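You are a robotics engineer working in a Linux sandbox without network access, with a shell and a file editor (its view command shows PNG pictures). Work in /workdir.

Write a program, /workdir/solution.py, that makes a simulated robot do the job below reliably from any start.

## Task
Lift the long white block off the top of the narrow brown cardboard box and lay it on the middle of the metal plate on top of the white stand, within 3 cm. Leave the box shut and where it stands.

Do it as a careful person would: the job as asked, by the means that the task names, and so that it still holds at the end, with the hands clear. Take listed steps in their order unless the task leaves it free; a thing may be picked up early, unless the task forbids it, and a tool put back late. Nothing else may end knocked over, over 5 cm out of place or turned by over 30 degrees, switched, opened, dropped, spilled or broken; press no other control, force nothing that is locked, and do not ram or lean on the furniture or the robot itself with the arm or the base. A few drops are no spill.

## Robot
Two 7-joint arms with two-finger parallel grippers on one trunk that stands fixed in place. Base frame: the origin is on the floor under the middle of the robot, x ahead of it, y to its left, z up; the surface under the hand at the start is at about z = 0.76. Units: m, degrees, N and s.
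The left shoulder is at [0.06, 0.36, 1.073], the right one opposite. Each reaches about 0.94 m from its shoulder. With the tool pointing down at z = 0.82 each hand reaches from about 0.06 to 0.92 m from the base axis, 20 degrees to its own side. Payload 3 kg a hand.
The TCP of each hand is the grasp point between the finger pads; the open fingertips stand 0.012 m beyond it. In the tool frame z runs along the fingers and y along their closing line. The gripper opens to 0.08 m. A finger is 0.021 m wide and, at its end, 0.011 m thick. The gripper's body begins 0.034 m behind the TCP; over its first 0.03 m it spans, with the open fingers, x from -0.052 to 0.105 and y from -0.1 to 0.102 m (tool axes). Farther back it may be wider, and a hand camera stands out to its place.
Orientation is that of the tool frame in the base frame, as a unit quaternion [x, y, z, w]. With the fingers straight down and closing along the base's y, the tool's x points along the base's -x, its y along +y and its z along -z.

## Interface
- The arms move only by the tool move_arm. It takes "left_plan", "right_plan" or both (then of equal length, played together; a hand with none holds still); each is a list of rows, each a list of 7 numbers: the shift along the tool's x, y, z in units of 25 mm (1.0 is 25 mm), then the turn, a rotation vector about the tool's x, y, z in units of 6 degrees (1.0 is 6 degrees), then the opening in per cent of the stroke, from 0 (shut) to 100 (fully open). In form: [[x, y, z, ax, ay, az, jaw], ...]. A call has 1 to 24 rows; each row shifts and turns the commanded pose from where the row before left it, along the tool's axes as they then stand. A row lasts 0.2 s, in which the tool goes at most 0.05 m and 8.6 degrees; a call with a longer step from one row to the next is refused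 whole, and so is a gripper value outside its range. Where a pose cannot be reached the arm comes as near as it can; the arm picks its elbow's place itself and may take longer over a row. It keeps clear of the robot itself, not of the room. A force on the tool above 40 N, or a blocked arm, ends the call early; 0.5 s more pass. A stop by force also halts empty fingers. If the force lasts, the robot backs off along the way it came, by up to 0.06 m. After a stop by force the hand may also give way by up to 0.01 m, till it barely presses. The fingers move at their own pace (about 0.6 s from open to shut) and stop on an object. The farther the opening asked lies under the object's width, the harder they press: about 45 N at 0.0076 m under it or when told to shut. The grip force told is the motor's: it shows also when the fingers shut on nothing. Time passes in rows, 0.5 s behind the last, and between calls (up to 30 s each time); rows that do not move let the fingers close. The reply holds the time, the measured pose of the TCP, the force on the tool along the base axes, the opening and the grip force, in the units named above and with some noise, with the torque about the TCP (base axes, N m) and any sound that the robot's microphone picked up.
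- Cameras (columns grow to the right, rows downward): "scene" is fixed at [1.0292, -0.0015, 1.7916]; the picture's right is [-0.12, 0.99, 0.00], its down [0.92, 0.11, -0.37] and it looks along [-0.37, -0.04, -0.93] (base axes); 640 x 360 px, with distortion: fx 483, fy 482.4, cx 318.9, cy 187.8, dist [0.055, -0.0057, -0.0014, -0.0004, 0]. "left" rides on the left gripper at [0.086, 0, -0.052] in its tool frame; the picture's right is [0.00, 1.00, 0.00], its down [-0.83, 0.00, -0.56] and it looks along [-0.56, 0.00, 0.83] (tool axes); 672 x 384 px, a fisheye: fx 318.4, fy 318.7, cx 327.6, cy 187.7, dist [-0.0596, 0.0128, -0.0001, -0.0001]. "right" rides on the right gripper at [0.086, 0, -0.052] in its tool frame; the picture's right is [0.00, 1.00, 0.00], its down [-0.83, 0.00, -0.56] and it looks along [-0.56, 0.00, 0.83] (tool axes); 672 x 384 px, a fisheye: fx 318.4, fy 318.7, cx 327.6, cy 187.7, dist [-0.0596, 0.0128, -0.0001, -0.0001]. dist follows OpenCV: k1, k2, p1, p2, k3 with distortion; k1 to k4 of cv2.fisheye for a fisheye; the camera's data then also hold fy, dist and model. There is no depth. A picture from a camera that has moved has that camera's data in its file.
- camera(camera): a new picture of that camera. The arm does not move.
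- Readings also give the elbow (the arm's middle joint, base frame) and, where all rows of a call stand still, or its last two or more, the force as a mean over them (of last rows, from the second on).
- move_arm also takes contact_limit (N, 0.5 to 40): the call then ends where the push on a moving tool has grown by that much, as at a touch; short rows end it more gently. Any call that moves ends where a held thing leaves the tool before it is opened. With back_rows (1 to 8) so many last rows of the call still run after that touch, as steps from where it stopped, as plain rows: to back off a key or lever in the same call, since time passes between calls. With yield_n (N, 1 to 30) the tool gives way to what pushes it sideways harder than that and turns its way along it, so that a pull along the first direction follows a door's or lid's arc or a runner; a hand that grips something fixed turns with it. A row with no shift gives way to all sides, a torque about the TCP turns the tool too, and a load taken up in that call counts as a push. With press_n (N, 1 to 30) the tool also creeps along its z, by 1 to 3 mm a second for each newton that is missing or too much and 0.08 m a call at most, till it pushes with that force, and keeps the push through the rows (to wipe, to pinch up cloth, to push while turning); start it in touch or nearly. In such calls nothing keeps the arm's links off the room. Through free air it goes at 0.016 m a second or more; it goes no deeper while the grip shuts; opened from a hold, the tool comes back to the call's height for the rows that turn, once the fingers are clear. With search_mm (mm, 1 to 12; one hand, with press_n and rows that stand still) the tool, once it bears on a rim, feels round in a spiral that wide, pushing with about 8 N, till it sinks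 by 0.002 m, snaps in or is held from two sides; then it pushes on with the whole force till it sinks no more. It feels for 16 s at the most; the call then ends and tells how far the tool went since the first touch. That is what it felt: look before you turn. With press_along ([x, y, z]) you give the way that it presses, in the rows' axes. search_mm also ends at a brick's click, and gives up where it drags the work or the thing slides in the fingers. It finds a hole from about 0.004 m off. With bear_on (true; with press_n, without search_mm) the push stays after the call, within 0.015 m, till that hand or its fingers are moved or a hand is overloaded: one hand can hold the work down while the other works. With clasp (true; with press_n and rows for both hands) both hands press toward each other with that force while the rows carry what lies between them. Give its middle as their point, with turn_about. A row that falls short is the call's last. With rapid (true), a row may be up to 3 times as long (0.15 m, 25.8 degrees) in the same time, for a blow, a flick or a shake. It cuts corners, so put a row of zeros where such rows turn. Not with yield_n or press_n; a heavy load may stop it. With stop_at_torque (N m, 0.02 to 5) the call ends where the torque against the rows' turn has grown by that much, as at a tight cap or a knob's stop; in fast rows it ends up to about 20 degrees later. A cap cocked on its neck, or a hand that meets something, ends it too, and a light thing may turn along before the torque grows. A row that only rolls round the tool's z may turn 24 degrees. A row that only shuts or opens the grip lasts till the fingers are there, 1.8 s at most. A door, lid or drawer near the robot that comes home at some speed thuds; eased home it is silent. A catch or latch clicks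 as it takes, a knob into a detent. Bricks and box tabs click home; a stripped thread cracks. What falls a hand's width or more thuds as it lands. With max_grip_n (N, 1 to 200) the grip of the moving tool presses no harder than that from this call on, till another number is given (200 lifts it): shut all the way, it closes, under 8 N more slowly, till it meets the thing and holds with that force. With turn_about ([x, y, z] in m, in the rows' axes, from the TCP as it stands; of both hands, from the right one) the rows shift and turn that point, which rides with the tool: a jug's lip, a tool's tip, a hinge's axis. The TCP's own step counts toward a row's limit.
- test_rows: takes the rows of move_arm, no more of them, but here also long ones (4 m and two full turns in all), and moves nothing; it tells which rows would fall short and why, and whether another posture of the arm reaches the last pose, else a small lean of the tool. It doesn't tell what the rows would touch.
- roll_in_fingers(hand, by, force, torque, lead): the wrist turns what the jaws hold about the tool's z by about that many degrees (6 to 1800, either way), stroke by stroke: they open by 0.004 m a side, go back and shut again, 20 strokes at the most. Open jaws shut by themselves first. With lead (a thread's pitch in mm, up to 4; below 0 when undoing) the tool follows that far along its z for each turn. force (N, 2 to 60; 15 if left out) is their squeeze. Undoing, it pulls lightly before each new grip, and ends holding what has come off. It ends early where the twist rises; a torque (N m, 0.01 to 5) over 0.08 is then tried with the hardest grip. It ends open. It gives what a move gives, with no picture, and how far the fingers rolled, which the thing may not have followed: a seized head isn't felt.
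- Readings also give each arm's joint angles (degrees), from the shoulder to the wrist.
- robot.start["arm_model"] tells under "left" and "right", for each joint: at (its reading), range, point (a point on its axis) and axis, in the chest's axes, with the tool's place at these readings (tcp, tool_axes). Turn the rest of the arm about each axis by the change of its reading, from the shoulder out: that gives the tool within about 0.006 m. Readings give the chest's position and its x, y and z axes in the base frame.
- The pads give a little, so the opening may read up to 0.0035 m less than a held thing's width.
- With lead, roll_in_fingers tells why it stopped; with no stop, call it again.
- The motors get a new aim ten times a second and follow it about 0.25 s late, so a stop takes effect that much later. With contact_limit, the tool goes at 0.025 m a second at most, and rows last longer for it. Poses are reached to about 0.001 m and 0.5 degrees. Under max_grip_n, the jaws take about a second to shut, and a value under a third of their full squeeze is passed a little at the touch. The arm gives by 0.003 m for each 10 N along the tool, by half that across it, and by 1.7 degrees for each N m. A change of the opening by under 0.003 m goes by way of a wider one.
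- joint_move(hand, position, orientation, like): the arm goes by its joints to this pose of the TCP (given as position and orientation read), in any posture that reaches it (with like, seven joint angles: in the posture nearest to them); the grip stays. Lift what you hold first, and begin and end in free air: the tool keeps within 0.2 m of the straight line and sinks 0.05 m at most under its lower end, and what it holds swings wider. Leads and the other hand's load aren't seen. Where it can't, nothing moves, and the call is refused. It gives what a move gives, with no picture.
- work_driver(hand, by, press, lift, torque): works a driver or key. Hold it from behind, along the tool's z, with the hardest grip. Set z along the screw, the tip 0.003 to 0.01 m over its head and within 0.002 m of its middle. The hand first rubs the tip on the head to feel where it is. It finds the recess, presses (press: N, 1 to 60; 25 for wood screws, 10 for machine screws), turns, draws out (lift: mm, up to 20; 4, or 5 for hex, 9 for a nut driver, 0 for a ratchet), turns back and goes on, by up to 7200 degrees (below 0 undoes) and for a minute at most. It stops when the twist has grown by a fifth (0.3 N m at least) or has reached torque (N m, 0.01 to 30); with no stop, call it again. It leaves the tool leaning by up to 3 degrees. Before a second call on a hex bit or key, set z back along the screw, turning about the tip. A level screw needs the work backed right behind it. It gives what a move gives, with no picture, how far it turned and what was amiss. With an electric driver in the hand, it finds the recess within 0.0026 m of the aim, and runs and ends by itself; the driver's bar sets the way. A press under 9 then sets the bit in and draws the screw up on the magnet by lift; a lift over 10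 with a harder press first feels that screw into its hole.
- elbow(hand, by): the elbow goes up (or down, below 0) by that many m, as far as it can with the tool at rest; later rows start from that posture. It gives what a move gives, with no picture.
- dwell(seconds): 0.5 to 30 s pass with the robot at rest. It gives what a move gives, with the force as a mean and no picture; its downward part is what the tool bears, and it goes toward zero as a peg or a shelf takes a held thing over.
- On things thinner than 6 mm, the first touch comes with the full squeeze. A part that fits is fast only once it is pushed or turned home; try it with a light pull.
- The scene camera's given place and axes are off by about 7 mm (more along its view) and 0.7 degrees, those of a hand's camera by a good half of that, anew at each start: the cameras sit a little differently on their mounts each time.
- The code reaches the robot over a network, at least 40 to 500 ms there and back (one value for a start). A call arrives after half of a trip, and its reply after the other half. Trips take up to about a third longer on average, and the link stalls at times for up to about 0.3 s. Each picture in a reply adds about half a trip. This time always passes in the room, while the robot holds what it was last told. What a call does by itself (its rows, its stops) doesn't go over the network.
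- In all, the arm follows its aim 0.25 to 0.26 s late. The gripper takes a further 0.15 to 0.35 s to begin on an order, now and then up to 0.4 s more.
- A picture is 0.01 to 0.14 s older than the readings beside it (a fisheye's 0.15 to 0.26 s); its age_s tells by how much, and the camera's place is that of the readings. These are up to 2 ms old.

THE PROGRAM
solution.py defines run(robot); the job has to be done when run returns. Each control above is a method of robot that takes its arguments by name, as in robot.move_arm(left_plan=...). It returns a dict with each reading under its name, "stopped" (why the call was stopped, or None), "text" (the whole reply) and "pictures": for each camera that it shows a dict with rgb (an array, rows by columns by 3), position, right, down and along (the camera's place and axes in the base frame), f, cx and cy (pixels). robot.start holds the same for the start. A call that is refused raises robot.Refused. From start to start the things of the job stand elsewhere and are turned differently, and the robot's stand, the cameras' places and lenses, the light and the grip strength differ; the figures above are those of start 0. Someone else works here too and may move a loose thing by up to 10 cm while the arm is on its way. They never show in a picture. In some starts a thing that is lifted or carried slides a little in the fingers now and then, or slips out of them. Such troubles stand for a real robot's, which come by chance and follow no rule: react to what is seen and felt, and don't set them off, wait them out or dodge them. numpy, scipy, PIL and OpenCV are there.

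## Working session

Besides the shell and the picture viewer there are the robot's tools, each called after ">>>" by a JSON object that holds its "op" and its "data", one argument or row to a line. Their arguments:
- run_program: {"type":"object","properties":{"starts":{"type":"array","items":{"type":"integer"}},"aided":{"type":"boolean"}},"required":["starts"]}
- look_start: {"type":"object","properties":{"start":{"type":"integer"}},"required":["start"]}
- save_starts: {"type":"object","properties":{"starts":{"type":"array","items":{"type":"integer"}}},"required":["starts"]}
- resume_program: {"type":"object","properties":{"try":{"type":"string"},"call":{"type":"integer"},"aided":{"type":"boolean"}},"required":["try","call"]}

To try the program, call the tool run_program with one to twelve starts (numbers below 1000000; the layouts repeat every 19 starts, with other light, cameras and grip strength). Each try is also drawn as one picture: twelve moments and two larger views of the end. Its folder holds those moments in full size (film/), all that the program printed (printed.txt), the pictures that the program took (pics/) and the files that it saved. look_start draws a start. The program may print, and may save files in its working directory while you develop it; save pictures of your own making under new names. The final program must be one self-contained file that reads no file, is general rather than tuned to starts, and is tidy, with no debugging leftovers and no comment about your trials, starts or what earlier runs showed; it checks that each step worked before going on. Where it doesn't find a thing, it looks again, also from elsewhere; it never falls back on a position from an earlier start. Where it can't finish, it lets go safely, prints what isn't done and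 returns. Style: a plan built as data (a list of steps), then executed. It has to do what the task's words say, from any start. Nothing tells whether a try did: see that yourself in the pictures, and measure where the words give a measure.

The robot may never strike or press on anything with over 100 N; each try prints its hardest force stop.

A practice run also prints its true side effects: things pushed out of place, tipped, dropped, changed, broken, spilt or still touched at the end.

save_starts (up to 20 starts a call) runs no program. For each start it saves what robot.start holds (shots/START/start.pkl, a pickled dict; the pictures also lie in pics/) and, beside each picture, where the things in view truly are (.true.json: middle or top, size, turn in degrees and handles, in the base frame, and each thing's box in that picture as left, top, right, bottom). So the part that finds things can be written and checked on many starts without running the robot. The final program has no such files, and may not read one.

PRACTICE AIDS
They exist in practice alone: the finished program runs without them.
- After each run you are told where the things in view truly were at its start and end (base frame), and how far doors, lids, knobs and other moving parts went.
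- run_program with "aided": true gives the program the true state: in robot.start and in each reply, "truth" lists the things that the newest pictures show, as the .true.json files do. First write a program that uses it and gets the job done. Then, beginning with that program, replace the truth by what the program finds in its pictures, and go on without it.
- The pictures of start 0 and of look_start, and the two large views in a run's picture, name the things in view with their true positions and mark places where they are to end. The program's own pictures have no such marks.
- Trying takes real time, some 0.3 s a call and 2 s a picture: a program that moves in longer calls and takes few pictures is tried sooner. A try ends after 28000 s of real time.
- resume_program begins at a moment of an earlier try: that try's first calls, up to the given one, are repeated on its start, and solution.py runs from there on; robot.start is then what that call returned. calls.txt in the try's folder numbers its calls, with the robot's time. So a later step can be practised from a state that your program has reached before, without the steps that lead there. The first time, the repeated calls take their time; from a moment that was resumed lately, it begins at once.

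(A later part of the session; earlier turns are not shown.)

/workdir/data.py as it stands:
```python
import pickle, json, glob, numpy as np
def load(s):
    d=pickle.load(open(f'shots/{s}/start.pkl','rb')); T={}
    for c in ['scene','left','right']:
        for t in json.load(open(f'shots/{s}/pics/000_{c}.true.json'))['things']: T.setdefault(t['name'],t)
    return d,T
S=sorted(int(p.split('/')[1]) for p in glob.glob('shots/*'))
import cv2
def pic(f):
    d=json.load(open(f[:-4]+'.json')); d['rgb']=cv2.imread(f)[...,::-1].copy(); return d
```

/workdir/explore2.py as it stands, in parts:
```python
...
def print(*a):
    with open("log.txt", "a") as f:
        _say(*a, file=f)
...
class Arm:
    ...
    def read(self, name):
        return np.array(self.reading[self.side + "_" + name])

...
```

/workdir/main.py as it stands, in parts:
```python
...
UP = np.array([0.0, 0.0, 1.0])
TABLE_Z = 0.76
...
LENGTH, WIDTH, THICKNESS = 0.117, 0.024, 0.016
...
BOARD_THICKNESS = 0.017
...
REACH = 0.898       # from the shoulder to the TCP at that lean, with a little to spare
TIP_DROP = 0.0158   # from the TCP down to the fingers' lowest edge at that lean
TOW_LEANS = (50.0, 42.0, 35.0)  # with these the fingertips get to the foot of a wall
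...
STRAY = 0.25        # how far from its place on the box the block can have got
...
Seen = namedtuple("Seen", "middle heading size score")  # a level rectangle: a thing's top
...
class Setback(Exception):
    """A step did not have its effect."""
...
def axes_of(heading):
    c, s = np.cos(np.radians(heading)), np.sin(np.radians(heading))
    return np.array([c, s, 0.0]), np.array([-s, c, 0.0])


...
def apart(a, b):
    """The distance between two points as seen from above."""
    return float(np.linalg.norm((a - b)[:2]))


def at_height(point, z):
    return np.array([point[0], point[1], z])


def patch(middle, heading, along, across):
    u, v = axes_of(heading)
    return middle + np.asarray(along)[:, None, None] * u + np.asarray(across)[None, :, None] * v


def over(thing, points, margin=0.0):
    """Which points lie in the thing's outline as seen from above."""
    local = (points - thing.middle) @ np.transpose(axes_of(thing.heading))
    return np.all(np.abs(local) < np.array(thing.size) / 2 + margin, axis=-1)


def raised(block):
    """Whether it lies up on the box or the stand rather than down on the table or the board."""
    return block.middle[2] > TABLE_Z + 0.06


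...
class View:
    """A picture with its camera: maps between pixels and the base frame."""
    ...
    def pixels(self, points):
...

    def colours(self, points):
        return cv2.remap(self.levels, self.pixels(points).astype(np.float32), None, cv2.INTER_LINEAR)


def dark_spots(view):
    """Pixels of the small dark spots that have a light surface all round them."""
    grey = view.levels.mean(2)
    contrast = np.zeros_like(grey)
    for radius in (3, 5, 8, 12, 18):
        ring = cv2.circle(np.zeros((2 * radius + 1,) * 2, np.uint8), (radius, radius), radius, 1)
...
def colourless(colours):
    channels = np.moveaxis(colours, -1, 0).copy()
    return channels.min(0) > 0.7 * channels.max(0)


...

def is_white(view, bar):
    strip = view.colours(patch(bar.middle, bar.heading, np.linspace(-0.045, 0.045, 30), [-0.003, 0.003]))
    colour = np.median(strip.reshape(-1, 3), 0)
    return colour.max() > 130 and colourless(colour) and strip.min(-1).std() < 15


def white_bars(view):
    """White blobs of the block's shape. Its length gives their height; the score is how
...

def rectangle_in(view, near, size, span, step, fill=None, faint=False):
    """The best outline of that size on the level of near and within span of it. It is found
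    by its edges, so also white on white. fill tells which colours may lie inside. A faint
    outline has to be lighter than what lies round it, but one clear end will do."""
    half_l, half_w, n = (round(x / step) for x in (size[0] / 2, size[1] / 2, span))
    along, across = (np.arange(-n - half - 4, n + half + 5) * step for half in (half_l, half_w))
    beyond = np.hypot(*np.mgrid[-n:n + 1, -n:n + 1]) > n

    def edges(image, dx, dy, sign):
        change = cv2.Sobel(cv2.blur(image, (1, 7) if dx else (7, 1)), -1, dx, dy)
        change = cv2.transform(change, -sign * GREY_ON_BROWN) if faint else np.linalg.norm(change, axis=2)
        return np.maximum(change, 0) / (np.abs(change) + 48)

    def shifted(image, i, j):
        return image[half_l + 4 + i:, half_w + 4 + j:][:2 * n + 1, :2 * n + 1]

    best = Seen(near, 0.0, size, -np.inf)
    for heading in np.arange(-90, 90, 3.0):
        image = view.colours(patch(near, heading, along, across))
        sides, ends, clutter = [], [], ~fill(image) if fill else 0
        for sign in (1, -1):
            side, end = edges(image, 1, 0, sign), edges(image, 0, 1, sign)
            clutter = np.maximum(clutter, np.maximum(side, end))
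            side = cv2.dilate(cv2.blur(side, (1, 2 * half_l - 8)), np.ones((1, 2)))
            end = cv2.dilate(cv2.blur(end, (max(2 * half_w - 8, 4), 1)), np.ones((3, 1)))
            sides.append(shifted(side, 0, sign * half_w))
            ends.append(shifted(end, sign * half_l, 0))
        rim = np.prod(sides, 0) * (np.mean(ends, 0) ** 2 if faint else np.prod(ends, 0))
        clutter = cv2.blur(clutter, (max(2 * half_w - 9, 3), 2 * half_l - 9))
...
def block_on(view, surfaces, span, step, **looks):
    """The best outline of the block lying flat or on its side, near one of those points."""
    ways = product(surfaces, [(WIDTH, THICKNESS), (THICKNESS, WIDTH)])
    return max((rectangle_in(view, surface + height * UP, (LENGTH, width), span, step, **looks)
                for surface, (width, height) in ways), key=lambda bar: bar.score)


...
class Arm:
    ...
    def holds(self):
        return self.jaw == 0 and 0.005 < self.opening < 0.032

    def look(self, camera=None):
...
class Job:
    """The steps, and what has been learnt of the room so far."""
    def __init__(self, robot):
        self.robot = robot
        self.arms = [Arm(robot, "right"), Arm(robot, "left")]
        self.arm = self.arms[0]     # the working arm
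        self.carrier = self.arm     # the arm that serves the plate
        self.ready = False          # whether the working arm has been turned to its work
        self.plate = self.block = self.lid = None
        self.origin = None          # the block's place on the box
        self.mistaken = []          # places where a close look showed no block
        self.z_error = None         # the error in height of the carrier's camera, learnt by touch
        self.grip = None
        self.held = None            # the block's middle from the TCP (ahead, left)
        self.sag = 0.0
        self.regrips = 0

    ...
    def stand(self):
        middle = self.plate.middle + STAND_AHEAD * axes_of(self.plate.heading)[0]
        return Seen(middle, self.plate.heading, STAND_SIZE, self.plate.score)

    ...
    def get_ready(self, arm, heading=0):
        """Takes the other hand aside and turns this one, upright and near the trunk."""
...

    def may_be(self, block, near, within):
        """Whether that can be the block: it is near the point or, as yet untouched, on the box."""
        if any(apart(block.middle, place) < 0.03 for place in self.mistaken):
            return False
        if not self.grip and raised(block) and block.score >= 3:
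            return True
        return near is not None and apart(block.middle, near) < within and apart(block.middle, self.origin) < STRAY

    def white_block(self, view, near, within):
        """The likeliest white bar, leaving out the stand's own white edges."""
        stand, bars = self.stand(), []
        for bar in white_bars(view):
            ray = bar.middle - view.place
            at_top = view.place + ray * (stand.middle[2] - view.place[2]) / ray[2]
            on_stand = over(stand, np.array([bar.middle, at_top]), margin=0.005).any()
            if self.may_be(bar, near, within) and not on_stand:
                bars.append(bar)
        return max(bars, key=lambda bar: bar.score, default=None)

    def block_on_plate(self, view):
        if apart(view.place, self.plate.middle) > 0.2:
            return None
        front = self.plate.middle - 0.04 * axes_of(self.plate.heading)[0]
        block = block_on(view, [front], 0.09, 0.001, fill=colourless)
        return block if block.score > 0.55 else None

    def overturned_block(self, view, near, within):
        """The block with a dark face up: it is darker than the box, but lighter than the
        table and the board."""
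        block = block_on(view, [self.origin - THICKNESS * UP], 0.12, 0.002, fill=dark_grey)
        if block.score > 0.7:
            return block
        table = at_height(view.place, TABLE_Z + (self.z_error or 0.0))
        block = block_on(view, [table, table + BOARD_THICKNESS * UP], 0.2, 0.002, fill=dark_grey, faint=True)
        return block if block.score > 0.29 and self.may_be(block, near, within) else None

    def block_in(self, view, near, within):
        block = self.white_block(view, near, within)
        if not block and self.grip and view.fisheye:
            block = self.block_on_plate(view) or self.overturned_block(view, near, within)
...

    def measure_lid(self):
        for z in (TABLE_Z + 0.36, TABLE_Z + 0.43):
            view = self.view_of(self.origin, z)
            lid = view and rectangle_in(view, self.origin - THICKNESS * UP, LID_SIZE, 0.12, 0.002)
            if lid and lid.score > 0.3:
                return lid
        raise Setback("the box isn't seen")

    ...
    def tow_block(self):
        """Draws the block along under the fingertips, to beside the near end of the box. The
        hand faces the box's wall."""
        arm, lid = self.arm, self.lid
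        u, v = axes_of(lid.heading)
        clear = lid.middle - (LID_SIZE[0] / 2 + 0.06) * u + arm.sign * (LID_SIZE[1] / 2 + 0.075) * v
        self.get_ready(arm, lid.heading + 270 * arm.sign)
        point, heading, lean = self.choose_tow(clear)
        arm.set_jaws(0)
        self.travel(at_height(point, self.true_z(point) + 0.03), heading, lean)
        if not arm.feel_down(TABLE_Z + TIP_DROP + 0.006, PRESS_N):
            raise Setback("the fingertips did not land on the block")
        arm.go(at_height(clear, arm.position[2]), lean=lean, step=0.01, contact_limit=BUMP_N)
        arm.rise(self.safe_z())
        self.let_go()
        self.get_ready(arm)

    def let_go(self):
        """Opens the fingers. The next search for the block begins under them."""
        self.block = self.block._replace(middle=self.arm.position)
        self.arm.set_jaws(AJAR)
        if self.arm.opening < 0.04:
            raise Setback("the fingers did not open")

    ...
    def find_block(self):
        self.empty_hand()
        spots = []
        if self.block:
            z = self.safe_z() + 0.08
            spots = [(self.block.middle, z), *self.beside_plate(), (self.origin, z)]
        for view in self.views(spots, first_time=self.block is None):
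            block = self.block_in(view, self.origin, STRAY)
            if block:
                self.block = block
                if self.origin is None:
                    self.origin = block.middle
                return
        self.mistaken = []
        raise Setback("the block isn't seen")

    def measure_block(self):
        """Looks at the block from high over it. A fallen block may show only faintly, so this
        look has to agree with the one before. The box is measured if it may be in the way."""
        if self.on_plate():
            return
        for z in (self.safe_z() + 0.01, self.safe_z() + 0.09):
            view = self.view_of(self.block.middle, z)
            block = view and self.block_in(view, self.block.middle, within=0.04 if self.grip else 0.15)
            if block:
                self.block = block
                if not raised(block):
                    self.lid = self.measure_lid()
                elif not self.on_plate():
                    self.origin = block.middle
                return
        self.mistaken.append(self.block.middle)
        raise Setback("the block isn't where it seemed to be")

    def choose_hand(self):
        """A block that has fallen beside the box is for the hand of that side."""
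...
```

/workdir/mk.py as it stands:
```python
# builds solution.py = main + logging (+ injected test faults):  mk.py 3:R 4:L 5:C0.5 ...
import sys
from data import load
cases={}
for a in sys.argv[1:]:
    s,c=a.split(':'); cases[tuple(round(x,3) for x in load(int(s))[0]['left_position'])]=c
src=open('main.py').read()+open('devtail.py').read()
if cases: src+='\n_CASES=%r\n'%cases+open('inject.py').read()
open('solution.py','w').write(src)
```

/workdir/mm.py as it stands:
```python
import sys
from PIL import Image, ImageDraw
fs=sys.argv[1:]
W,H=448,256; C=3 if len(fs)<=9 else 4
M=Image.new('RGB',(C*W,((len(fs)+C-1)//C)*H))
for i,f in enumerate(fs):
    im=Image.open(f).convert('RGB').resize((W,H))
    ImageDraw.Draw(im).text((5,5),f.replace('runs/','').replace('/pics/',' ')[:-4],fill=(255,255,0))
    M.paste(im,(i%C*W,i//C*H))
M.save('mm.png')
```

```bash
cd /workdir; awk '/INJECT/{f=1} f' runs/039_start13/log.txt | grep -v "camera {" | cut -c1-215 | awk '/^get over/{f=1} f' | head -90
```

```text
get over the block
   mv 155.7 l [0.4918, 0.271, 1.0085] 0.0544 0.1  [([0.52, 0.266, 0.768], 0.776)]
   mv 164.1 l [0.4935, 0.2702, 0.8351] 0.0544 0.1  [([0.52, 0.266, 0.768], 0.776)]
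   test left hand would fall short: row 2, 4 (row 2: the arm can't take that pose from this posture; short by 0.062 m and 0.0 degrees; another posture of the arm reaches the last pose)
   test left hand would fall short: row 2 (row 2: the arm can't take that pose from this posture; short by 0.061 m and 0.0 degrees; another posture of the arm reaches the last pose)
   test left hand would fall short: row 2, 4 (row 2: the arm can't take that pose from this posture; short by 0.059 m and 0.0 degrees; another posture of the arm reaches the last pose)
   test left hand would fall short: row 2, 4 (row 2: the arm can't take that pose from this posture; short by 0.051 m and 0.0 degrees; another posture of the arm reaches the last pose)
   test left hand would fall short: row 2, 4 (row 2: the arm can't take that pose from this posture; short by 0.053 m and 0.0 degrees; another posture of the arm reaches the last pose)
  !! Setback("the hand can't get at the block where it lies")
  -> Seen(middle=array([0.53  , 0.2583, 0.7975]), heading=-18.0, size=(0.117, 0.024), score=0.5382351875305176) Seen(middle=array([0.6554, 0.1506, 0.8801]), heading=-3.0, size=(0.196, 0.071), score=0.621350049972534
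find the block
   mv 174.1 l [0.4915, 0.2701, 0.9501] 0.0544 0.1  [([0.52, 0.266, 0.768], 0.776)]
  !! Setback('the hand did not get high enough')
  -> Seen(middle=array([0.53  , 0.2583, 0.7975]), heading=-18.0, size=(0.117, 0.024), score=0.5382351875305176) Seen(middle=array([0.6554, 0.1506, 0.8801]), heading=-3.0, size=(0.196, 0.071), score=0.621350049972534
find the block
   mv 177.5 l [0.4926, 0.2702, 1.009] 0.0544 0.1  [([0.52, 0.266, 0.768], 0.776)]
   mv 178.8 l [0.4792, 0.2675, 1.0881] 0.0544 0.1  [([0.52, 0.266, 0.768], 0.776)]
  -> Seen(middle=array([0.5186, 0.2613, 0.7805]), heading=-18.0, size=(0.117, 0.024), score=0.6827184557914734) Seen(middle=array([0.6554, 0.1506, 0.8801]), heading=-3.0, size=(0.196, 0.071), score=0.621350049972534
measure the block
   mv 185.3 l [0.469, 0.2729, 1.0158] 0.0544 0.1  [([0.52, 0.266, 0.768], 0.776)]
   mv 193.4 l [0.5991, 0.1894, 1.1206] 0.0544 0.0  [([0.52, 0.266, 0.768], 0.776)]
  -> Seen(middle=array([0.5195, 0.2612, 0.7975]), heading=-18.0, size=(0.117, 0.024), score=0.5684853792190552) Seen(middle=array([0.6534, 0.1507, 0.8801]), heading=-3.0, size=(0.196, 0.071), score=0.611894369125366
choose a hand for it
  -> Seen(middle=array([0.5195, 0.2612, 0.7975]), heading=-18.0, size=(0.117, 0.024), score=0.5684853792190552) Seen(middle=array([0.6534, 0.1507, 0.8801]), heading=-3.0, size=(0.196, 0.071), score=0.611894369125366
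make room to grip it
  -> Seen(middle=array([0.5195, 0.2612, 0.7975]), heading=-18.0, size=(0.117, 0.024), score=0.5684853792190552) Seen(middle=array([0.6534, 0.1507, 0.8801]), heading=-3.0, size=(0.196, 0.071), score=0.611894369125366
get over the block
   mv 196.6 l [0.4927, 0.2687, 1.0071] 0.0544 0.1  [([0.52, 0.266, 0.768], 0.776)]
   mv 204.3 l [0.493, 0.2707, 0.8532] 0.0544 0.1  [([0.52, 0.266, 0.768], 0.776)]
  -> Seen(middle=array([0.5199, 0.2611, 0.7805]), heading=-15.0, size=(0.117, 0.024), score=0.520101010799408) Seen(middle=array([0.6534, 0.1507, 0.8801]), heading=-3.0, size=(0.196, 0.071), score=0.6118943691253662
reach the block
   test left hand would fall short: row 4 (row 4: joint 6 at its end (1 is at the shoulder); short by 0.038 m and 0.0 degrees; another posture of the arm reaches the last pose)
   mv 211.5 l [0.5092, 0.2647, 0.8532] 0.0544 0.1  [([0.52, 0.266, 0.768], 0.776)]
   mv 215.2 l [0.5098, 0.2637, 0.8253] 0.0544 0.1  [([0.52, 0.266, 0.768], 0.776)]
   mv 218.3 l [0.5128, 0.2629, 0.8098] 0.0544 0.1  [([0.52, 0.266, 0.768], 0.776)]
  !! Setback('the fingers found nothing for the block to lie on')
find the block
   mv 221.6 l [0.5107, 0.2642, 1.0062] 0.0544 0.1  [([0.52, 0.266, 0.768], 0.776)]
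   mv 222.9 l [0.4726, 0.2702, 1.0882] 0.0544 0.0  [([0.52, 0.266, 0.768], 0.776)]
  -> Seen(middle=array([0.5212, 0.2613, 0.7805]), heading=-18.0, size=(0.117, 0.024), score=0.6344929337501526) Seen(middle=array([0.6534, 0.1507, 0.8801]), heading=-3.0, size=(0.196, 0.071), score=0.611894369125366
measure the block
   mv 229.3 l [0.4726, 0.2722, 1.0167] 0.0544 0.0  [([0.52, 0.266, 0.768], 0.776)]
   mv 237.3 l [0.599, 0.1887, 1.1213] 0.0544 0.1  [([0.52, 0.266, 0.768], 0.776)]
  -> Seen(middle=array([0.5179, 0.2619, 0.7805]), heading=-18.0, size=(0.117, 0.024), score=0.5926520228385925) Seen(middle=array([0.6554, 0.1506, 0.8801]), heading=-3.0, size=(0.196, 0.071), score=0.620811581611633
choose a hand for it
  -> Seen(middle=array([0.5179, 0.2619, 0.7805]), heading=-18.0, size=(0.117, 0.024), score=0.5926520228385925) Seen(middle=array([0.6554, 0.1506, 0.8801]), heading=-3.0, size=(0.196, 0.071), score=0.620811581611633
make room to grip it
  -> Seen(middle=array([0.5179, 0.2619, 0.7805]), heading=-18.0, size=(0.117, 0.024), score=0.5926520228385925) Seen(middle=array([0.6554, 0.1506, 0.8801]), heading=-3.0, size=(0.196, 0.071), score=0.620811581611633
get over the block
   mv 241.0 l [0.4902, 0.2706, 1.0057] 0.0544 0.0  [([0.52, 0.266, 0.768], 0.776)]
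   mv 248.5 l [0.4908, 0.2684, 0.8358] 0.0544 0.1  [([0.52, 0.266, 0.768], 0.776)]
  -> Seen(middle=array([0.5263, 0.259 , 0.7975]), heading=-18.0, size=(0.117, 0.024), score=0.5462274551391602) Seen(middle=array([0.6554, 0.1506, 0.8801]), heading=-3.0, size=(0.196, 0.071), score=0.620811581611633
reach the block
   test left hand would fall short: row 2, 4 (row 2: the arm can't take that pose from this posture; short by 0.063 m and 0.0 degrees; another posture of the arm reaches the last pose)
   test left hand would fall short: row 2 (row 2: the arm can't take that pose from this posture; short by 0.062 m and 0.0 degrees; another posture of the arm reaches the last pose)
   test left hand would fall short: row 2, 4 (row 2: the arm can't take that pose from this posture; short by 0.06 m and 0.0 degrees; another posture of the arm reaches the last pose)
   test left hand would fall short: row 2, 4 (row 2: the arm can't take that pose from this posture; short by 0.059 m and 0.0 degrees; another posture of the arm reaches the last pose)
   test left hand would fall short: row 3 (row 3: the arm can't take that pose from this posture; short by 0.052 m and 0.0 degrees; another posture of the arm reaches the last pose)
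  !! Setback("the hand can't get at the block where it lies")
find the block
   mv 259.0 l [0.4908, 0.2698, 0.9446] 0.0544 0.0  [([0.52, 0.266, 0.768], 0.776)]
  !! Setback('the hand did not get high enough')
  -> Seen(middle=array([0.5263, 0.259 , 0.7975]), heading=-18.0, size=(0.117, 0.024), score=0.5462274551391602) Seen(middle=array([0.6554, 0.1506, 0.8801]), heading=-3.0, size=(0.196, 0.071), score=0.620811581611633
find the block
   mv 261.6 l [0.4898, 0.2685, 1.0056] 0.0544 0.0  [([0.52, 0.266, 0.768], 0.776)]
   mv 262.9 l [0.4788, 0.27, 1.0888] 0.0544 0.1  [([0.52, 0.266, 0.768], 0.776)]
  -> Seen(middle=array([0.5193, 0.261 , 0.7975]), heading=-18.0, size=(0.117, 0.024), score=0.6781656742095947) Seen(middle=array([0.6554, 0.1506, 0.8801]), heading=-3.0, size=(0.196, 0.071), score=0.620811581611633
measure the block
   mv 270.4 l [0.4696, 0.2731, 1.0177] 0.0544 0.0  [([0.52, 0.266, 0.768], 0.776)]
   mv 279.9 l [0.6012, 0.1866, 1.1173] 0.0544 0.1  [([0.52, 0.266, 0.768], 0.776)]
  -> Seen(middle=array([0.5184, 0.2617, 0.7805]), heading=-18.0, size=(0.117, 0.024), score=0.6427364349365234) Seen(middle=array([0.6534, 0.1507, 0.8801]), heading=-3.0, size=(0.196, 0.071), score=0.610584199428558
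choose a hand for it
  -> Seen(middle=array([0.5184, 0.2617, 0.7805]), heading=-18.0, size=(0.117, 0.024), score=0.6427364349365234) Seen(middle=array([0.6534, 0.1507, 0.8801]), heading=-3.0, size=(0.196, 0.071), score=0.610584199428558
make room to grip it
  -> Seen(middle=array([0.5184, 0.2617, 0.7805]), heading=-18.0, size=(0.117, 0.024), score=0.6427364349365234) Seen(middle=array([0.6534, 0.1507, 0.8801]), heading=-3.0, size=(0.196, 0.071), score=0.610584199428558
get over the block
   mv 283.4 l [0.4916, 0.2702, 1.0067] 0.0544 0.1  [([0.52, 0.266, 0.768], 0.776)]
   mv 290.9 l [0.4917, 0.2706, 0.8381] 0.0544 0.0  [([0.52, 0.266, 0.768], 0.776)]
  -> Seen(middle=array([0.5281, 0.2588, 0.7975]), heading=-18.0, size=(0.117, 0.024), score=0.5414340496063232) Seen(middle=array([0.6534, 0.1507, 0.8801]), heading=-3.0, size=(0.196, 0.071), score=0.610584199428558
reach the block
   test left hand would fall short: row 2, 4 (row 2: the arm can't take that pose from this posture; short by 0.064 m and 0.0 degrees; another posture of the arm reaches the last pose)
   test left hand would fall short: row 4 (row 4: joint 6 at its end (1 is at the shoulder); short by 0.023 m and 0.0 degrees; another posture of the arm reaches the last pose)
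   test left hand would fall short: row 4 (row 4: joint 6 at its end (1 is at the shoulder); short by 0.031 m and 0.0 degrees; another posture of the arm reaches the last pose)
   test left hand would fall short: row 4 (row 4: joint 6 at its end (1 is at the shoulder); short by 0.039 m and 0.0 degrees; another posture of the arm reaches the last pose)
   test left hand would fall short: row 4 (row 4: joint 6 at its end (1 is at the shoulder); short by 0.045 m and 0.0 degrees; another posture of the arm reaches the last pose)
  !! Setback("the hand can't get at the block where it lies")
find the block
   mv 302.5 l [0.4894, 0.2701, 1.0058] 0.0544 0.0  [([0.52, 0.266, 0.768], 0.776)]
   mv 303.8 l [0.4805, 0.2688, 1.0887] 0.0544 0.0  [([0.52, 0.266, 0.768], 0.776)]
  -> Seen(middle=array([0.519 , 0.2612, 0.7975]), heading=-18.0, size=(0.117, 0.024), score=0.7013910412788391) Seen(middle=array([0.6534, 0.1507, 0.8801]), heading=-3.0, size=(0.196, 0.071), score=0.610584199428558
```

```bash
cd /workdir; ls runs/039_start30/pics/*.png | head -24 | tr '\n' ' '; python3 mm.py $(ls runs/039_start30/pics/*.png | sed -n '8,16p'); grep -B3 -A1 -E "mv .* 0\.00(07|08|09|1) " runs/*/log.txt | cut -c1-200 | head -40
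```

```text
runs/039_start30/pics/000_left.png runs/039_start30/pics/000_right.png runs/039_start30/pics/000_scene.png runs/039_start30/pics/007_right.png runs/039_start30/pics/011_right.png runs/039_start30/pics/016_right.png runs/039_start30/pics/026_right.png runs/039_start30/pics/033_scene.png runs/039_start30/pics/037_right.png runs/039_start30/pics/038_scene.png runs/039_start30/pics/041_right.png runs/039_start30/pics/042_scene.png runs/039_start30/pics/045_right.png runs/039_start30/pics/050_right.png runs/039_start30/pics/061_scene.png runs/039_start30/pics/065_right.png runs/039_start30/pics/070_right.png runs/039_start30/pics/081_scene.png runs/039_start30/pics/085_right.png runs/039_start30/pics/090_right.png runs/039_start30/pics/100_scene.png runs/039_start30/pics/104_right.png runs/039_start30/pics/109_right.png runs/039_start30/pics/119_scene.png runs/016_start4/log.txt-grip the block
runs/016_start4/log.txt-   mv 29.9 r [0.6243, -0.0166, 0.8918] 0.023 6.7  [([0.627, -0.017, 0.883], 0.891)]
runs/016_start4/log.txt-lift the block
runs/016_start4/log.txt:   mv 32.6 r [0.6254, -0.0165, 0.975] 0.001 0.1 stopped in row 5 (right hand): the held thing left the tool; the commanded  [([0.628, -0.016, 0.883], 0.891)]
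runs/016_start4/log.txt-  !! Setback('stopped in row 5 (right hand): the held thing left the tool; the commanded pose is now the measured one')
--
runs/018_start5/log.txt-INJECT F4 [0.7631 0.007  0.9775]
runs/018_start5/log.txt-   mv 32.5 r [0.7634, 0.006, 0.9771] 0.0233 5.7  [([0.762, 0.006, 0.968], 0.976)]
runs/018_start5/log.txt-   mv 33.8 r [0.7633, 0.0064, 0.9771] 0.0483 0.1  [([0.831, 0.022, 0.775], 0.79)]
runs/018_start5/log.txt:   mv 37.5 r [0.7633, 0.0064, 0.9771] 0.0009 0.2  [([0.831, 0.022, 0.775], 0.79)]
runs/018_start5/log.txt-find the block
--
runs/027_start13/log.txt-INJECT C0.4 [0.7468 0.0888 0.9758]
runs/027_start13/log.txt-   mv 34.9 r [0.7463, 0.0893, 0.9739] 0.0187 14.5  [([0.747, 0.089, 0.965], 0.975)]
runs/027_start13/log.txt-   mv 36.4 r [0.7467, 0.0889, 0.9747] 0.0481 0.0  [([0.745, 0.088, 0.785], 0.793)]
runs/027_start13/log.txt:   mv 39.5 r [0.7466, 0.088, 0.9742] 0.0007 0.1  [([0.745, 0.088, 0.785], 0.793)]
runs/027_start13/log.txt-find the block
--
runs/029_start7/log.txt-INJECT L3 [0.7092 0.0918 0.9764]
runs/029_start7/log.txt-   mv 34.2 r [0.7083, 0.092, 0.9765] 0.0184 15.4  [([0.706, 0.092, 0.968], 0.977)]
runs/029_start7/log.txt-   mv 35.6 r [0.7083, 0.0919, 0.9766] 0.0481 0.0  [([0.73, 0.168, 0.777], 0.793)]
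runs/029_start7/log.txt:   mv 38.5 r [0.7083, 0.0919, 0.9766] 0.0008 0.0  [([0.73, 0.167, 0.777], 0.793)]
runs/029_start7/log.txt-find the block
--
runs/030_start7/log.txt-INJECT L3 [0.7094 0.0918 0.9765]
runs/030_start7/log.txt-   mv 33.3 r [0.7083, 0.0921, 0.976] 0.0179 15.9  [([0.706, 0.092, 0.967], 0.978)]
runs/030_start7/log.txt-   mv 34.5 r [0.7082, 0.0919, 0.9759] 0.0479 0.0  [([0.716, 0.152, 0.774], 0.789)]
runs/030_start7/log.txt:   mv 37.4 r [0.7082, 0.092, 0.9758] 0.0007 0.0  [([0.716, 0.152, 0.774], 0.789)]
runs/030_start7/log.txt-find the block
--
runs/038_start7/log.txt-INJECT L3 [0.7097 0.0918 0.9755]
runs/038_start7/log.txt-   mv 35.9 r [0.7094, 0.0915, 0.975] 0.0182 16.0  [([0.706, 0.092, 0.966], 0.976)]
runs/038_start7/log.txt-   mv 37.3 r [0.7092, 0.0916, 0.975] 0.0479 0.0  [([0.71, 0.182, 0.774], 0.784)]
runs/038_start7/log.txt:   mv 40.2 r [0.7092, 0.0916, 0.975] 0.0008 0.1  [([0.71, 0.182, 0.774], 0.784)]
runs/038_start7/log.txt-find the block
--
runs/039_start30/log.txt-   mv 203.6 r [0.8941, -0.0612, 0.9436] 0.0542 0.1 stopped in row 9 (right hand): the force on the tool changed by as much as  [([0.74, 0.12, 0.785], 0.793)]
runs/039_start30/log.txt-   mv 204.3 r [0.894, -0.0612, 0.9444] 0.0542 0.1  [([0.74, 0.12, 0.785], 0.793)]
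runs/039_start30/log.txt-grip the block
runs/039_start30/log.txt:   mv 206.5 r [0.894, -0.0611, 0.9445] 0.0009 0.1  [([0.74, 0.12, 0.785], 0.793)]
```

View /workdir/mm.png

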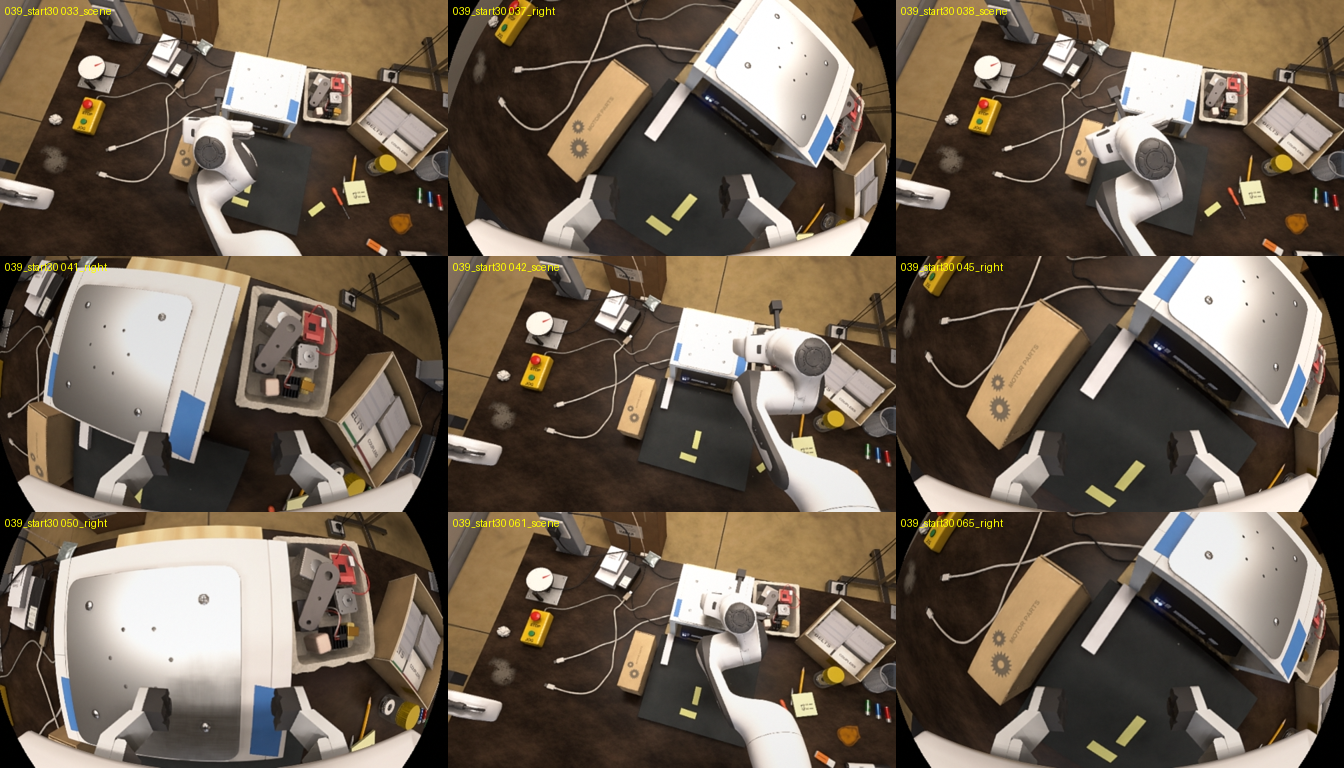

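```bash
cd /workdir; python3 - <<'E'
s=open('main.py').read()
def rep(a,b,n=1):
    global s
    assert s.count(a)==n,(s.count(a),a)
    s=s.replace(a,b)

rep('''def is_white(view, bar):
    strip = view.colours(patch(bar.middle, bar.heading, np.linspace(-0.045, 0.045, 30), [-0.003, 0.003]))
    colour = np.median(strip.reshape(-1, 3), 0)
    return colour.max() > 130 and colourless(colour) and strip.min(-1).std() < 15
''','''def light_grey(colours):
    return colourless(colours) & (colours.max(-1) > 130)


def is_white(view, bar):
    strip = view.colours(patch(bar.middle, bar.heading, np.linspace(-0.045, 0.045, 30), [-0.003, 0.003]))
    return light_grey(np.median(strip.reshape(-1, 3), 0)) and strip.min(-1).std() < 15
''')

rep('''    def colours(self, points):
        return cv2.remap(self.levels, self.pixels(points).astype(np.float32), None, cv2.INTER_LINEAR)
''','''    def colours(self, points):
        return cv2.remap(self.levels, self.pixels(points).astype(np.float32), None, cv2.INTER_LINEAR)

    def covered(self, points, thing):
        """Which points are in, under or behind the thing."""
        rays = points - self.place
        at_top = self.place + rays * (thing.middle[2] - self.place[2]) / rays[..., 2:]
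        return over(thing, points, margin=0.005) | over(thing, at_top, margin=0.005)
''')

rep('''def rectangle_in(view, near, size, span, step, fill=None, faint=False):
    """The best outline of that size on the level of near and within span of it. It is found
    by its edges, so also white on white. fill tells which colours may lie inside. A faint
    outline has to be lighter than what lies round it, but one clear end will do."""
''','''def rectangle_in(view, near, size, span, step, fill=None, faint=False, shun=None):
    """The best outline of that size on the level of near and within span of it. It is found
    by its edges, so also white on white. fill tells which colours may lie inside. A faint
    outline has to be lighter than what lies round it, but one clear end will do. shun is a
    thing whose part of the picture is left out."""
''')
rep('''        image = view.colours(patch(near, heading, along, across))
        sides, ends, clutter = [], [], ~fill(image) if fill else 0
''','''        points = patch(near, heading, along, across)
        image = view.colours(points)
        sides, ends = [], []
        clutter = (~fill(image) if fill else False) | (view.covered(points, shun) if shun else False)
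''')

rep('''        return self.jaw == 0 and 0.005 < self.opening < 0.032
''','''        """The block may hang by a corner, in jaws that are all but shut."""
        return self.jaw == 0 and 0.0015 < self.opening < 0.032
''')

a=s.index("    def may_be(self"); b=s.index("    def measure_lid(self)")
s=s[:a]+'''    def may_be(self, block, near, within):
        """Whether that can be the block: it is near the point or, as yet untouched, on the box."""
        if not block or any(apart(block.middle, place) < 0.03 for place in self.mistaken):
            return False
        if not self.grip and raised(block) and block.score >= 3:
            return True
        return (near is not None and apart(block.middle, near) < within
                and (apart(block.middle, self.origin) < STRAY or over(self.stand(), block.middle)))

    def block_on_plate(self, view):
        if apart(view.place, self.plate.middle) > 0.2:
            return None
        front = self.plate.middle - 0.04 * axes_of(self.plate.heading)[0]
        block = block_on(view, [front], 0.09, 0.001, fill=colourless)
        return block if block.score > 0.55 else None

    def sightings(self, view):
        """What looks like the block, the surest first. Once it has been handled it may lie white
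        on white, or with a dark face up: that is darker than the box, but lighter than the table
        and the board."""
        bars = [bar for bar in white_bars(view) if not view.covered(bar.middle, self.stand())]
        yield from sorted(bars, key=lambda bar: -bar.score)
        if not self.grip or not view.fisheye:
            return
        yield self.block_on_plate(view)
        block = block_on(view, [self.origin - THICKNESS * UP], 0.12, 0.002, fill=dark_grey)
        if block.score > 0.7:
            yield block
        table = at_height(view.place, TABLE_Z + (self.z_error or 0.0))
        for fill, least in ((light_grey, 0.6), (dark_grey, 0.29)):
            block = block_on(view, [table, table + BOARD_THICKNESS * UP], 0.2, 0.002,
                             fill=fill, faint=True, shun=self.stand())
            if block.score > least:
                yield block

    def block_in(self, view, near, within=np.inf):
        return next((block for block in self.sightings(view) if self.may_be(block, near, within)), None)

'''+s[b:]
rep("block = self.block_in(view, self.origin, STRAY)","block = self.block_in(view, self.origin)")

rep('''            self.let_go()
            raise Setback("the fingers shut on no block")
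''','''            self.mistaken.append(self.block.middle)
            self.let_go()
            raise Setback("the fingers shut on no block")
''')
rep('''        self.get_ready(arm, lid.heading + 270 * arm.sign)
''','''        clear += max(NEAREST - apart(arm.shoulder, clear), 0.0) * (u + arm.sign * v)
        self.get_ready(arm, lid.heading + 270 * arm.sign)
''')
rep('''TIP_DROP = 0.0158''','''NEAREST = 0.485     # and the least, down at the table
TIP_DROP = 0.0158''')
open('main.py','w').write(s)
E
python3 -c "import main"; cat runs/039_start30/pics/045_right.json | head -c 1500; echo; ls runs/039_start30/pics | head -12; head -30 runs/039_start30/log.txt | cut -c1-200; nproc
```

```text
{"position": [0.7295, 0.1006, 1.1105], "right": [0.5676, -0.8232, 0.0106], "down": [-0.8233, -0.5674, 0.0147], "along": [-0.0061, -0.017, -0.9998], "f": 318.4, "cx": 327.6, "cy": 187.7, "fy": 318.7, "dist": [-0.0596, 0.0128, -0.0001, -0.0001], "model": "fisheye", "age_s": 0.258}
000_left.json
000_left.png
000_right.json
000_right.png
000_scene.json
000_scene.png
007_right.json
007_right.png
011_right.json
011_right.png
016_right.json
016_right.png
find the plate
  -> Seen(middle=array([ 0.8942, -0.0035,  0.9347]), heading=0.13953389288765541, size=(0.18, 0.18), score=9.34173674898116)
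choose an arm
   mv 1.4 l [0.4195, 0.4603, 1.1989] 0.08 0.0  [([0.634, 0.188, 0.883], 0.891)]
   mv 6.8 r [0.5595, -0.2363, 1.1524] 0.0796 0.0  [([0.634, 0.188, 0.883], 0.891)]
   mv 7.7 r [0.5602, -0.2395, 1.1508] 0.0796 0.1  [([0.634, 0.188, 0.883], 0.891)]
measure the plate
   mv 10.2 r [0.8354, -0.031, 1.0758] 0.0796 0.1  [([0.634, 0.188, 0.883], 0.891)]
   camera {'camera': 'right'} [([0.634, 0.188, 0.883], 0.891)]
  -> Seen(middle=array([0.9038, 0.0113, 0.9265]), heading=0.07280479148667128, size=(0.18, 0.18), score=9.20979554234781)
find the block
  -> Seen(middle=array([0.6289, 0.1724, 0.9132]), heading=177.6612319946289, size=(0.117, 0.023438345606011397), score=13) 
measure the block
   mv 12.6 r [0.5912, 0.1406, 1.0161] 0.0796 0.1  [([0.634, 0.188, 0.883], 0.891)]
   camera {'camera': 'right'} [([0.634, 0.188, 0.883], 0.891)]
  -> Seen(middle=array([0.6375, 0.1892, 0.889 ]), heading=177.8636245727539, size=(0.117, 0.02426321772120114), score=15) 
choose a hand for it
  -> Seen(middle=array([0.6375, 0.1892, 0.889 ]), heading=177.8636245727539, size=(0.117, 0.02426321772120114), score=15) 
make room to grip it
  -> Seen(middle=array([0.6375, 0.1892, 0.889 ]), heading=177.8636245727539, size=(0.117, 0.02426321772120114), score=15) 
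get over the block
   mv 14.8 r [0.6099, 0.1891, 1.0061] 0.0541 0.1  [([0.634, 0.188, 0.883], 0.891)]
   mv 17.9 r [0.6102, 0.1904, 0.9441] 0.0541 0.1  [([0.634, 0.188, 0.883], 0.891)]
   camera {'camera': 'right'} [([0.634, 0.188, 0.883], 0.891)]
  -> Seen(middle=array([0.6395, 0.1853, 0.8882]), heading=177.8189697265625, size=(0.117, 0.024338990858147592), score=12) 
reach the block
   mv 18.8 r [0.6156, 0.1863, 0.9437] 0.0541 0.1  [([0.634, 0.188, 0.883], 0.891)]
   mv 24.2 r [0.6154, 0.1869, 0.895] 0.0541 0.1  [([0.634, 0.188, 0.883], 0.891)]
   mv 25.7 r [0.6155, 0.1875, 0.8909] 0.0541 0.1 stopped in row 5 (right hand): the force on the tool changed by as much as  [([0.634, 0.188, 0.883], 0.891)]
   mv 26.4 r [0.6158, 0.1852, 0.8922] 0.0541 0.1  [([0.634, 0.188, 0.883], 0.891)]
2
```

```bash
cd /workdir; cat > t30.py <<'E'
import glob,re,sys,time,pickle,numpy as np,cv2
from multiprocessing import Pool
import main as m
from data import pic
cv2.setNumThreads(1)
def items(run):
    L=open(run+'/log.txt').read().split('\n')
    pics=[p for p in sorted(glob.glob(run+'/pics/*.png')) if '/000_' not in p]
    plate=origin=None; k=0; step=''; inj=False; out=[]; zerr=0
    for l in L:
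        if l and not l.startswith(' '): step=l
        if l.startswith('INJECT'): inj=True
        s=re.search(r'-> Seen\(middle=array\(\[(.*?)\]\), heading=([^,]+)',l)
        if s and step=='measure the plate': plate=(np.array(eval(s.group(1))),float(s.group(2)))
        if s and step=='measure the block' and origin is None: origin=np.array(eval(s.group(1)))
        z=re.search(r'zerr (\S+)',l)
        if z and z.group(1)!='None': zerr=float(z.group(1))
        if l.startswith('   camera'):
            tr=eval(l[l.index('}')+1:])
            if inj and 'scene' not in l and not step.startswith('lift') and k<len(pics): out.append((pics[k],step,plate,origin,zerr,tr[0] if tr else None))
            k+=1
    return out
def one(it):
    f,step,plate,origin,zerr,tr=it
    j=m.Job.__new__(m.Job); j.plate=m.Seen(plate[0],plate[1],(.18,.18),9); j.origin=origin; j.z_error=zerr
    v=m.View(pic(f)); table=m.at_height(v.place,m.TABLE_Z+zerr); r={}
    t=time.time()
    for name,fill in (('light',m.light_grey),('dark',m.dark_grey)):
        r[name]=m.block_on(v,[table,table+m.BOARD_THICKNESS*m.UP],0.2,0.002,fill=fill,faint=True,shun=j.stand())
    r['t']=time.time()-t
    r['bars']=[b for b in m.white_bars(v) if not v.covered(b.middle,j.stand())]
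    return f,step,tr,v.place,origin,r
if __name__=='__main__':
    its=[]
    for run in sorted(glob.glob('runs/03[89]_*')):
        x=items(run); seen=set()
        for it in x:
            key=(tuple(np.round(np.array(pic(it[0])['position'])/0.03)),str(it[5]))
            if key not in seen: seen.add(key); its.append(it)
    print(len(its),flush=True)
    with Pool(2) as p: res=p.map(one,its,chunksize=1)
    pickle.dump(res,open('t30.pkl','wb'))
E
timeout 3000 python3 t30.py
```

```text
175
Still running in the background as job /tmp/bash_jobs.1000/435e552c6656 (pid 2436).
```

```bash
cat /tmp/bash_jobs.1000/435e552c6656/stderr; ps aux | grep t30 | head
```

```text
agent     2439  0.0  0.0   7696  3216 ?        S    17:58   0:00 timeout 3000 python3 t30.py
agent     2649  0.0  0.0   4320  2688 ?        S    18:18   0:00 grep t30
```

```bash
cd /workdir; cat > t31.py <<'E'
import pickle,numpy as np,main as m
res=pickle.load(open('t30.pkl','rb'))
print('time',np.mean([r[-1]['t'] for r in res]))
for name in('light','dark'):
    T=[];F=[]
    for f,step,tr,place,origin,r in res:
        b=r[name]
        good=tr is not None and m.apart(b.middle,np.array(tr[0]))<0.03
        if good: T.append((round(b.score,2),round(m.apart(b.middle,np.array(tr[0]))*1000),round((b.middle[2]-tr[1])*1000),len(r['bars']),f[5:-4]))
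        else: F.append((round(b.score,2),np.round(b.middle,2).tolist(),round(m.apart(b.middle,origin),2),tr and round(tr[1],2),f[5:-4]))
    print(name,'true',len(T)); print(sorted(x[0] for x in T))
    print('   no bar:',[x[:3] for x in sorted(T) if x[3]==0])
    print(name,'false',len(F))
    for x in sorted(F,reverse=True)[:12]: print('  ',x)
E
python3 t31.py
```

```text
time 14.447992300306048
light true 103
[-0.27, -0.25, -0.23, -0.2, -0.18, 0.39, 0.41, 0.43, 0.44, 0.44, 0.45, 0.54, 0.56, 0.58, 0.58, 0.58, 0.59, 0.59, 0.59, 0.6, 0.61, 0.63, 0.64, 0.65, 0.66, 0.66, 0.66, 0.66, 0.66, 0.66, 0.67, 0.67, 0.67, 0.67, 0.67, 0.67, 0.68, 0.68, 0.69, 0.7, 0.7, 0.7, 0.7, 0.7, 0.71, 0.72, 0.73, 0.73, 0.74, 0.74, 0.75, 0.76, 0.76, 0.77, 0.78, 0.79, 0.8, 0.8, 0.8, 0.8, 0.81, 0.81, 0.82, 0.82, 0.82, 0.82, 0.83, 0.83, 0.83, 0.84, 0.84, 0.85, 0.85, 0.85, 0.85, 0.85, 0.86, 0.86, 0.86, 0.87, 0.87, 0.87, 0.87, 0.88, 0.88, 0.88, 0.88, 0.88, 0.88, 0.88, 0.88, 0.88, 0.88, 0.89, 0.89, 0.89, 0.89, 0.9, 0.9, 0.91, 0.93, 0.93, 0.94]
   no bar: [(-0.27, 11, 4), (-0.25, 10, 21), (-0.23, 5, 21), (-0.2, 12, 21), (-0.18, 10, 21), (0.65, 2, -3), (0.66, 3, -3), (0.66, 3, -3), (0.66, 4, -3), (0.66, 5, -20), (0.67, 3, -3), (0.67, 3, -3), (0.67, 4, -3), (0.67, 9, -20)]
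light false 72
   (0.69, [0.63, 0.18, 0.77], 0.01, 0.9, '039_start11/pics/121_left')
   (0.68, [0.68, 0.23, 0.77], 0.06, 0.9, '039_start11/pics/118_left')
   (0.6, [0.53, -0.01, 0.8], 0.2, 0.89, '039_start15/pics/152_right')
   (0.54, [0.49, -0.01, 0.8], 0.22, 0.89, '038_start7/pics/195_right')
   (0.52, [0.54, -0.01, 0.81], 0.19, 0.89, '038_start3/pics/130_right')
   (0.51, [0.53, -0.02, 0.8], 0.2, 0.89, '038_start15/pics/229_right')
   (0.5, [0.95, -0.33, 0.8], 0.6, 0.79, '039_start30/pics/217_right')
   (0.48, [1.01, -0.23, 0.78], 0.56, 0.79, '039_start30/pics/050_right')
   (0.47, [0.98, -0.31, 0.81], 0.45, 0.94, '038_start3/pics/148_right')
   (0.46, [1.03, -0.16, 0.78], 0.53, 0.94, '039_start30/pics/352_right')
   (0.45, [1.0, -0.4, 0.79], 0.56, 0.94, '038_start6/pics/141_right')
   (0.45, [0.92, -0.21, 0.81], 0.48, 0.94, '039_start13/pics/244_right')
dark true 32
[0.24, 0.25, 0.34, 0.39, 0.39, 0.41, 0.42, 0.42, 0.42, 0.47, 0.51, 0.51, 0.52, 0.54, 0.55, 0.55, 0.58, 0.6, 0.61, 0.62, 0.63, 0.65, 0.65, 0.65, 0.66, 0.67, 0.68, 0.7, 0.7, 0.73, 0.74, 0.75]
   no bar: [(0.25, 26, -12), (0.34, 5, 4), (0.39, 4, 4), (0.39, 5, 4), (0.41, 5, 4), (0.42, 4, 4), (0.42, 5, 4), (0.42, 6, 21), (0.47, 8, 4), (0.51, 4, 21), (0.51, 11, 21), (0.52, 3, 4), (0.54, 13, 21), (0.55, 4, 4), (0.55, 9, 21), (0.58, 4, 4), (0.6, 5, 21), (0.61, 4, 21), (0.62, 5, 21), (0.63, 8, 4), (0.65, 5, 21), (0.65, 10, 4), (0.65, 11, 4), (0.66, 2, 4), (0.67, 6, 4), (0.68, 10, 21), (0.7, 4, 4), (0.7, 6, 4), (0.73, 7, 4), (0.74, 10, 21), (0.75, 7, 4)]
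dark false 143
   (0.39, [0.83, 0.19, 0.8], 0.17, 0.78, '039_start15/pics/041_right')
   (0.37, [0.83, 0.19, 0.8], 0.17, 0.78, '038_start15/pics/128_right')
   (0.35, [0.9, 0.15, 0.77], 0.2, 0.78, '038_start15/pics/138_left')
   (0.34, [0.89, 0.16, 0.77], 0.19, 0.78, '039_start15/pics/037_right')
   (0.34, [0.89, 0.15, 0.77], 0.19, 0.89, '038_start15/pics/229_right')
   (0.33, [0.89, 0.15, 0.77], 0.19, 0.89, '039_start15/pics/152_right')
   (0.33, [0.88, 0.15, 0.77], 0.19, 0.78, '038_start15/pics/041_right')
   (0.33, [0.83, 0.19, 0.8], 0.17, 0.78, '038_start15/pics/087_right')
   (0.33, [0.79, 0.09, 0.78], 0.15, 0.78, '038_start6/pics/084_left')
   (0.33, [0.64, -0.05, 0.79], 0.25, 0.8, '039_start11/pics/090_right')
   (0.32, [0.89, 0.15, 0.77], 0.19, 0.78, '039_start15/pics/044_right')
   (0.32, [0.83, 0.2, 0.79], 0.18, 0.78, '038_start15/pics/037_right')
```

```bash
cd /workdir; python3 - <<'E'
s=open('main.py').read()
def rep(a,b,n=1):
    global s
    assert s.count(a)==n,(s.count(a),a)
    s=s.replace(a,b)
rep("((light_grey, 0.6), (dark_grey, 0.29))","((light_grey, 0.62), (dark_grey, 0.29 if self.searched else 0.4))")
rep('''        self.z_error = None ''','''        self.searched = False       # after a search in vain, fainter outlines count too
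        self.z_error = None ''')
rep('''        self.mistaken = []
        raise Setback("the block isn't seen")''','''        self.mistaken, self.searched = [], True
        raise Setback("the block isn't seen")''')
open('main.py','w').write(s)
E
python3 mk.py 30:C0.4 13:L12 32:L5 11:L5 19:C0.35 34:C0.3 16:C0.5 18:C0.7
```

```text
(no output)
```

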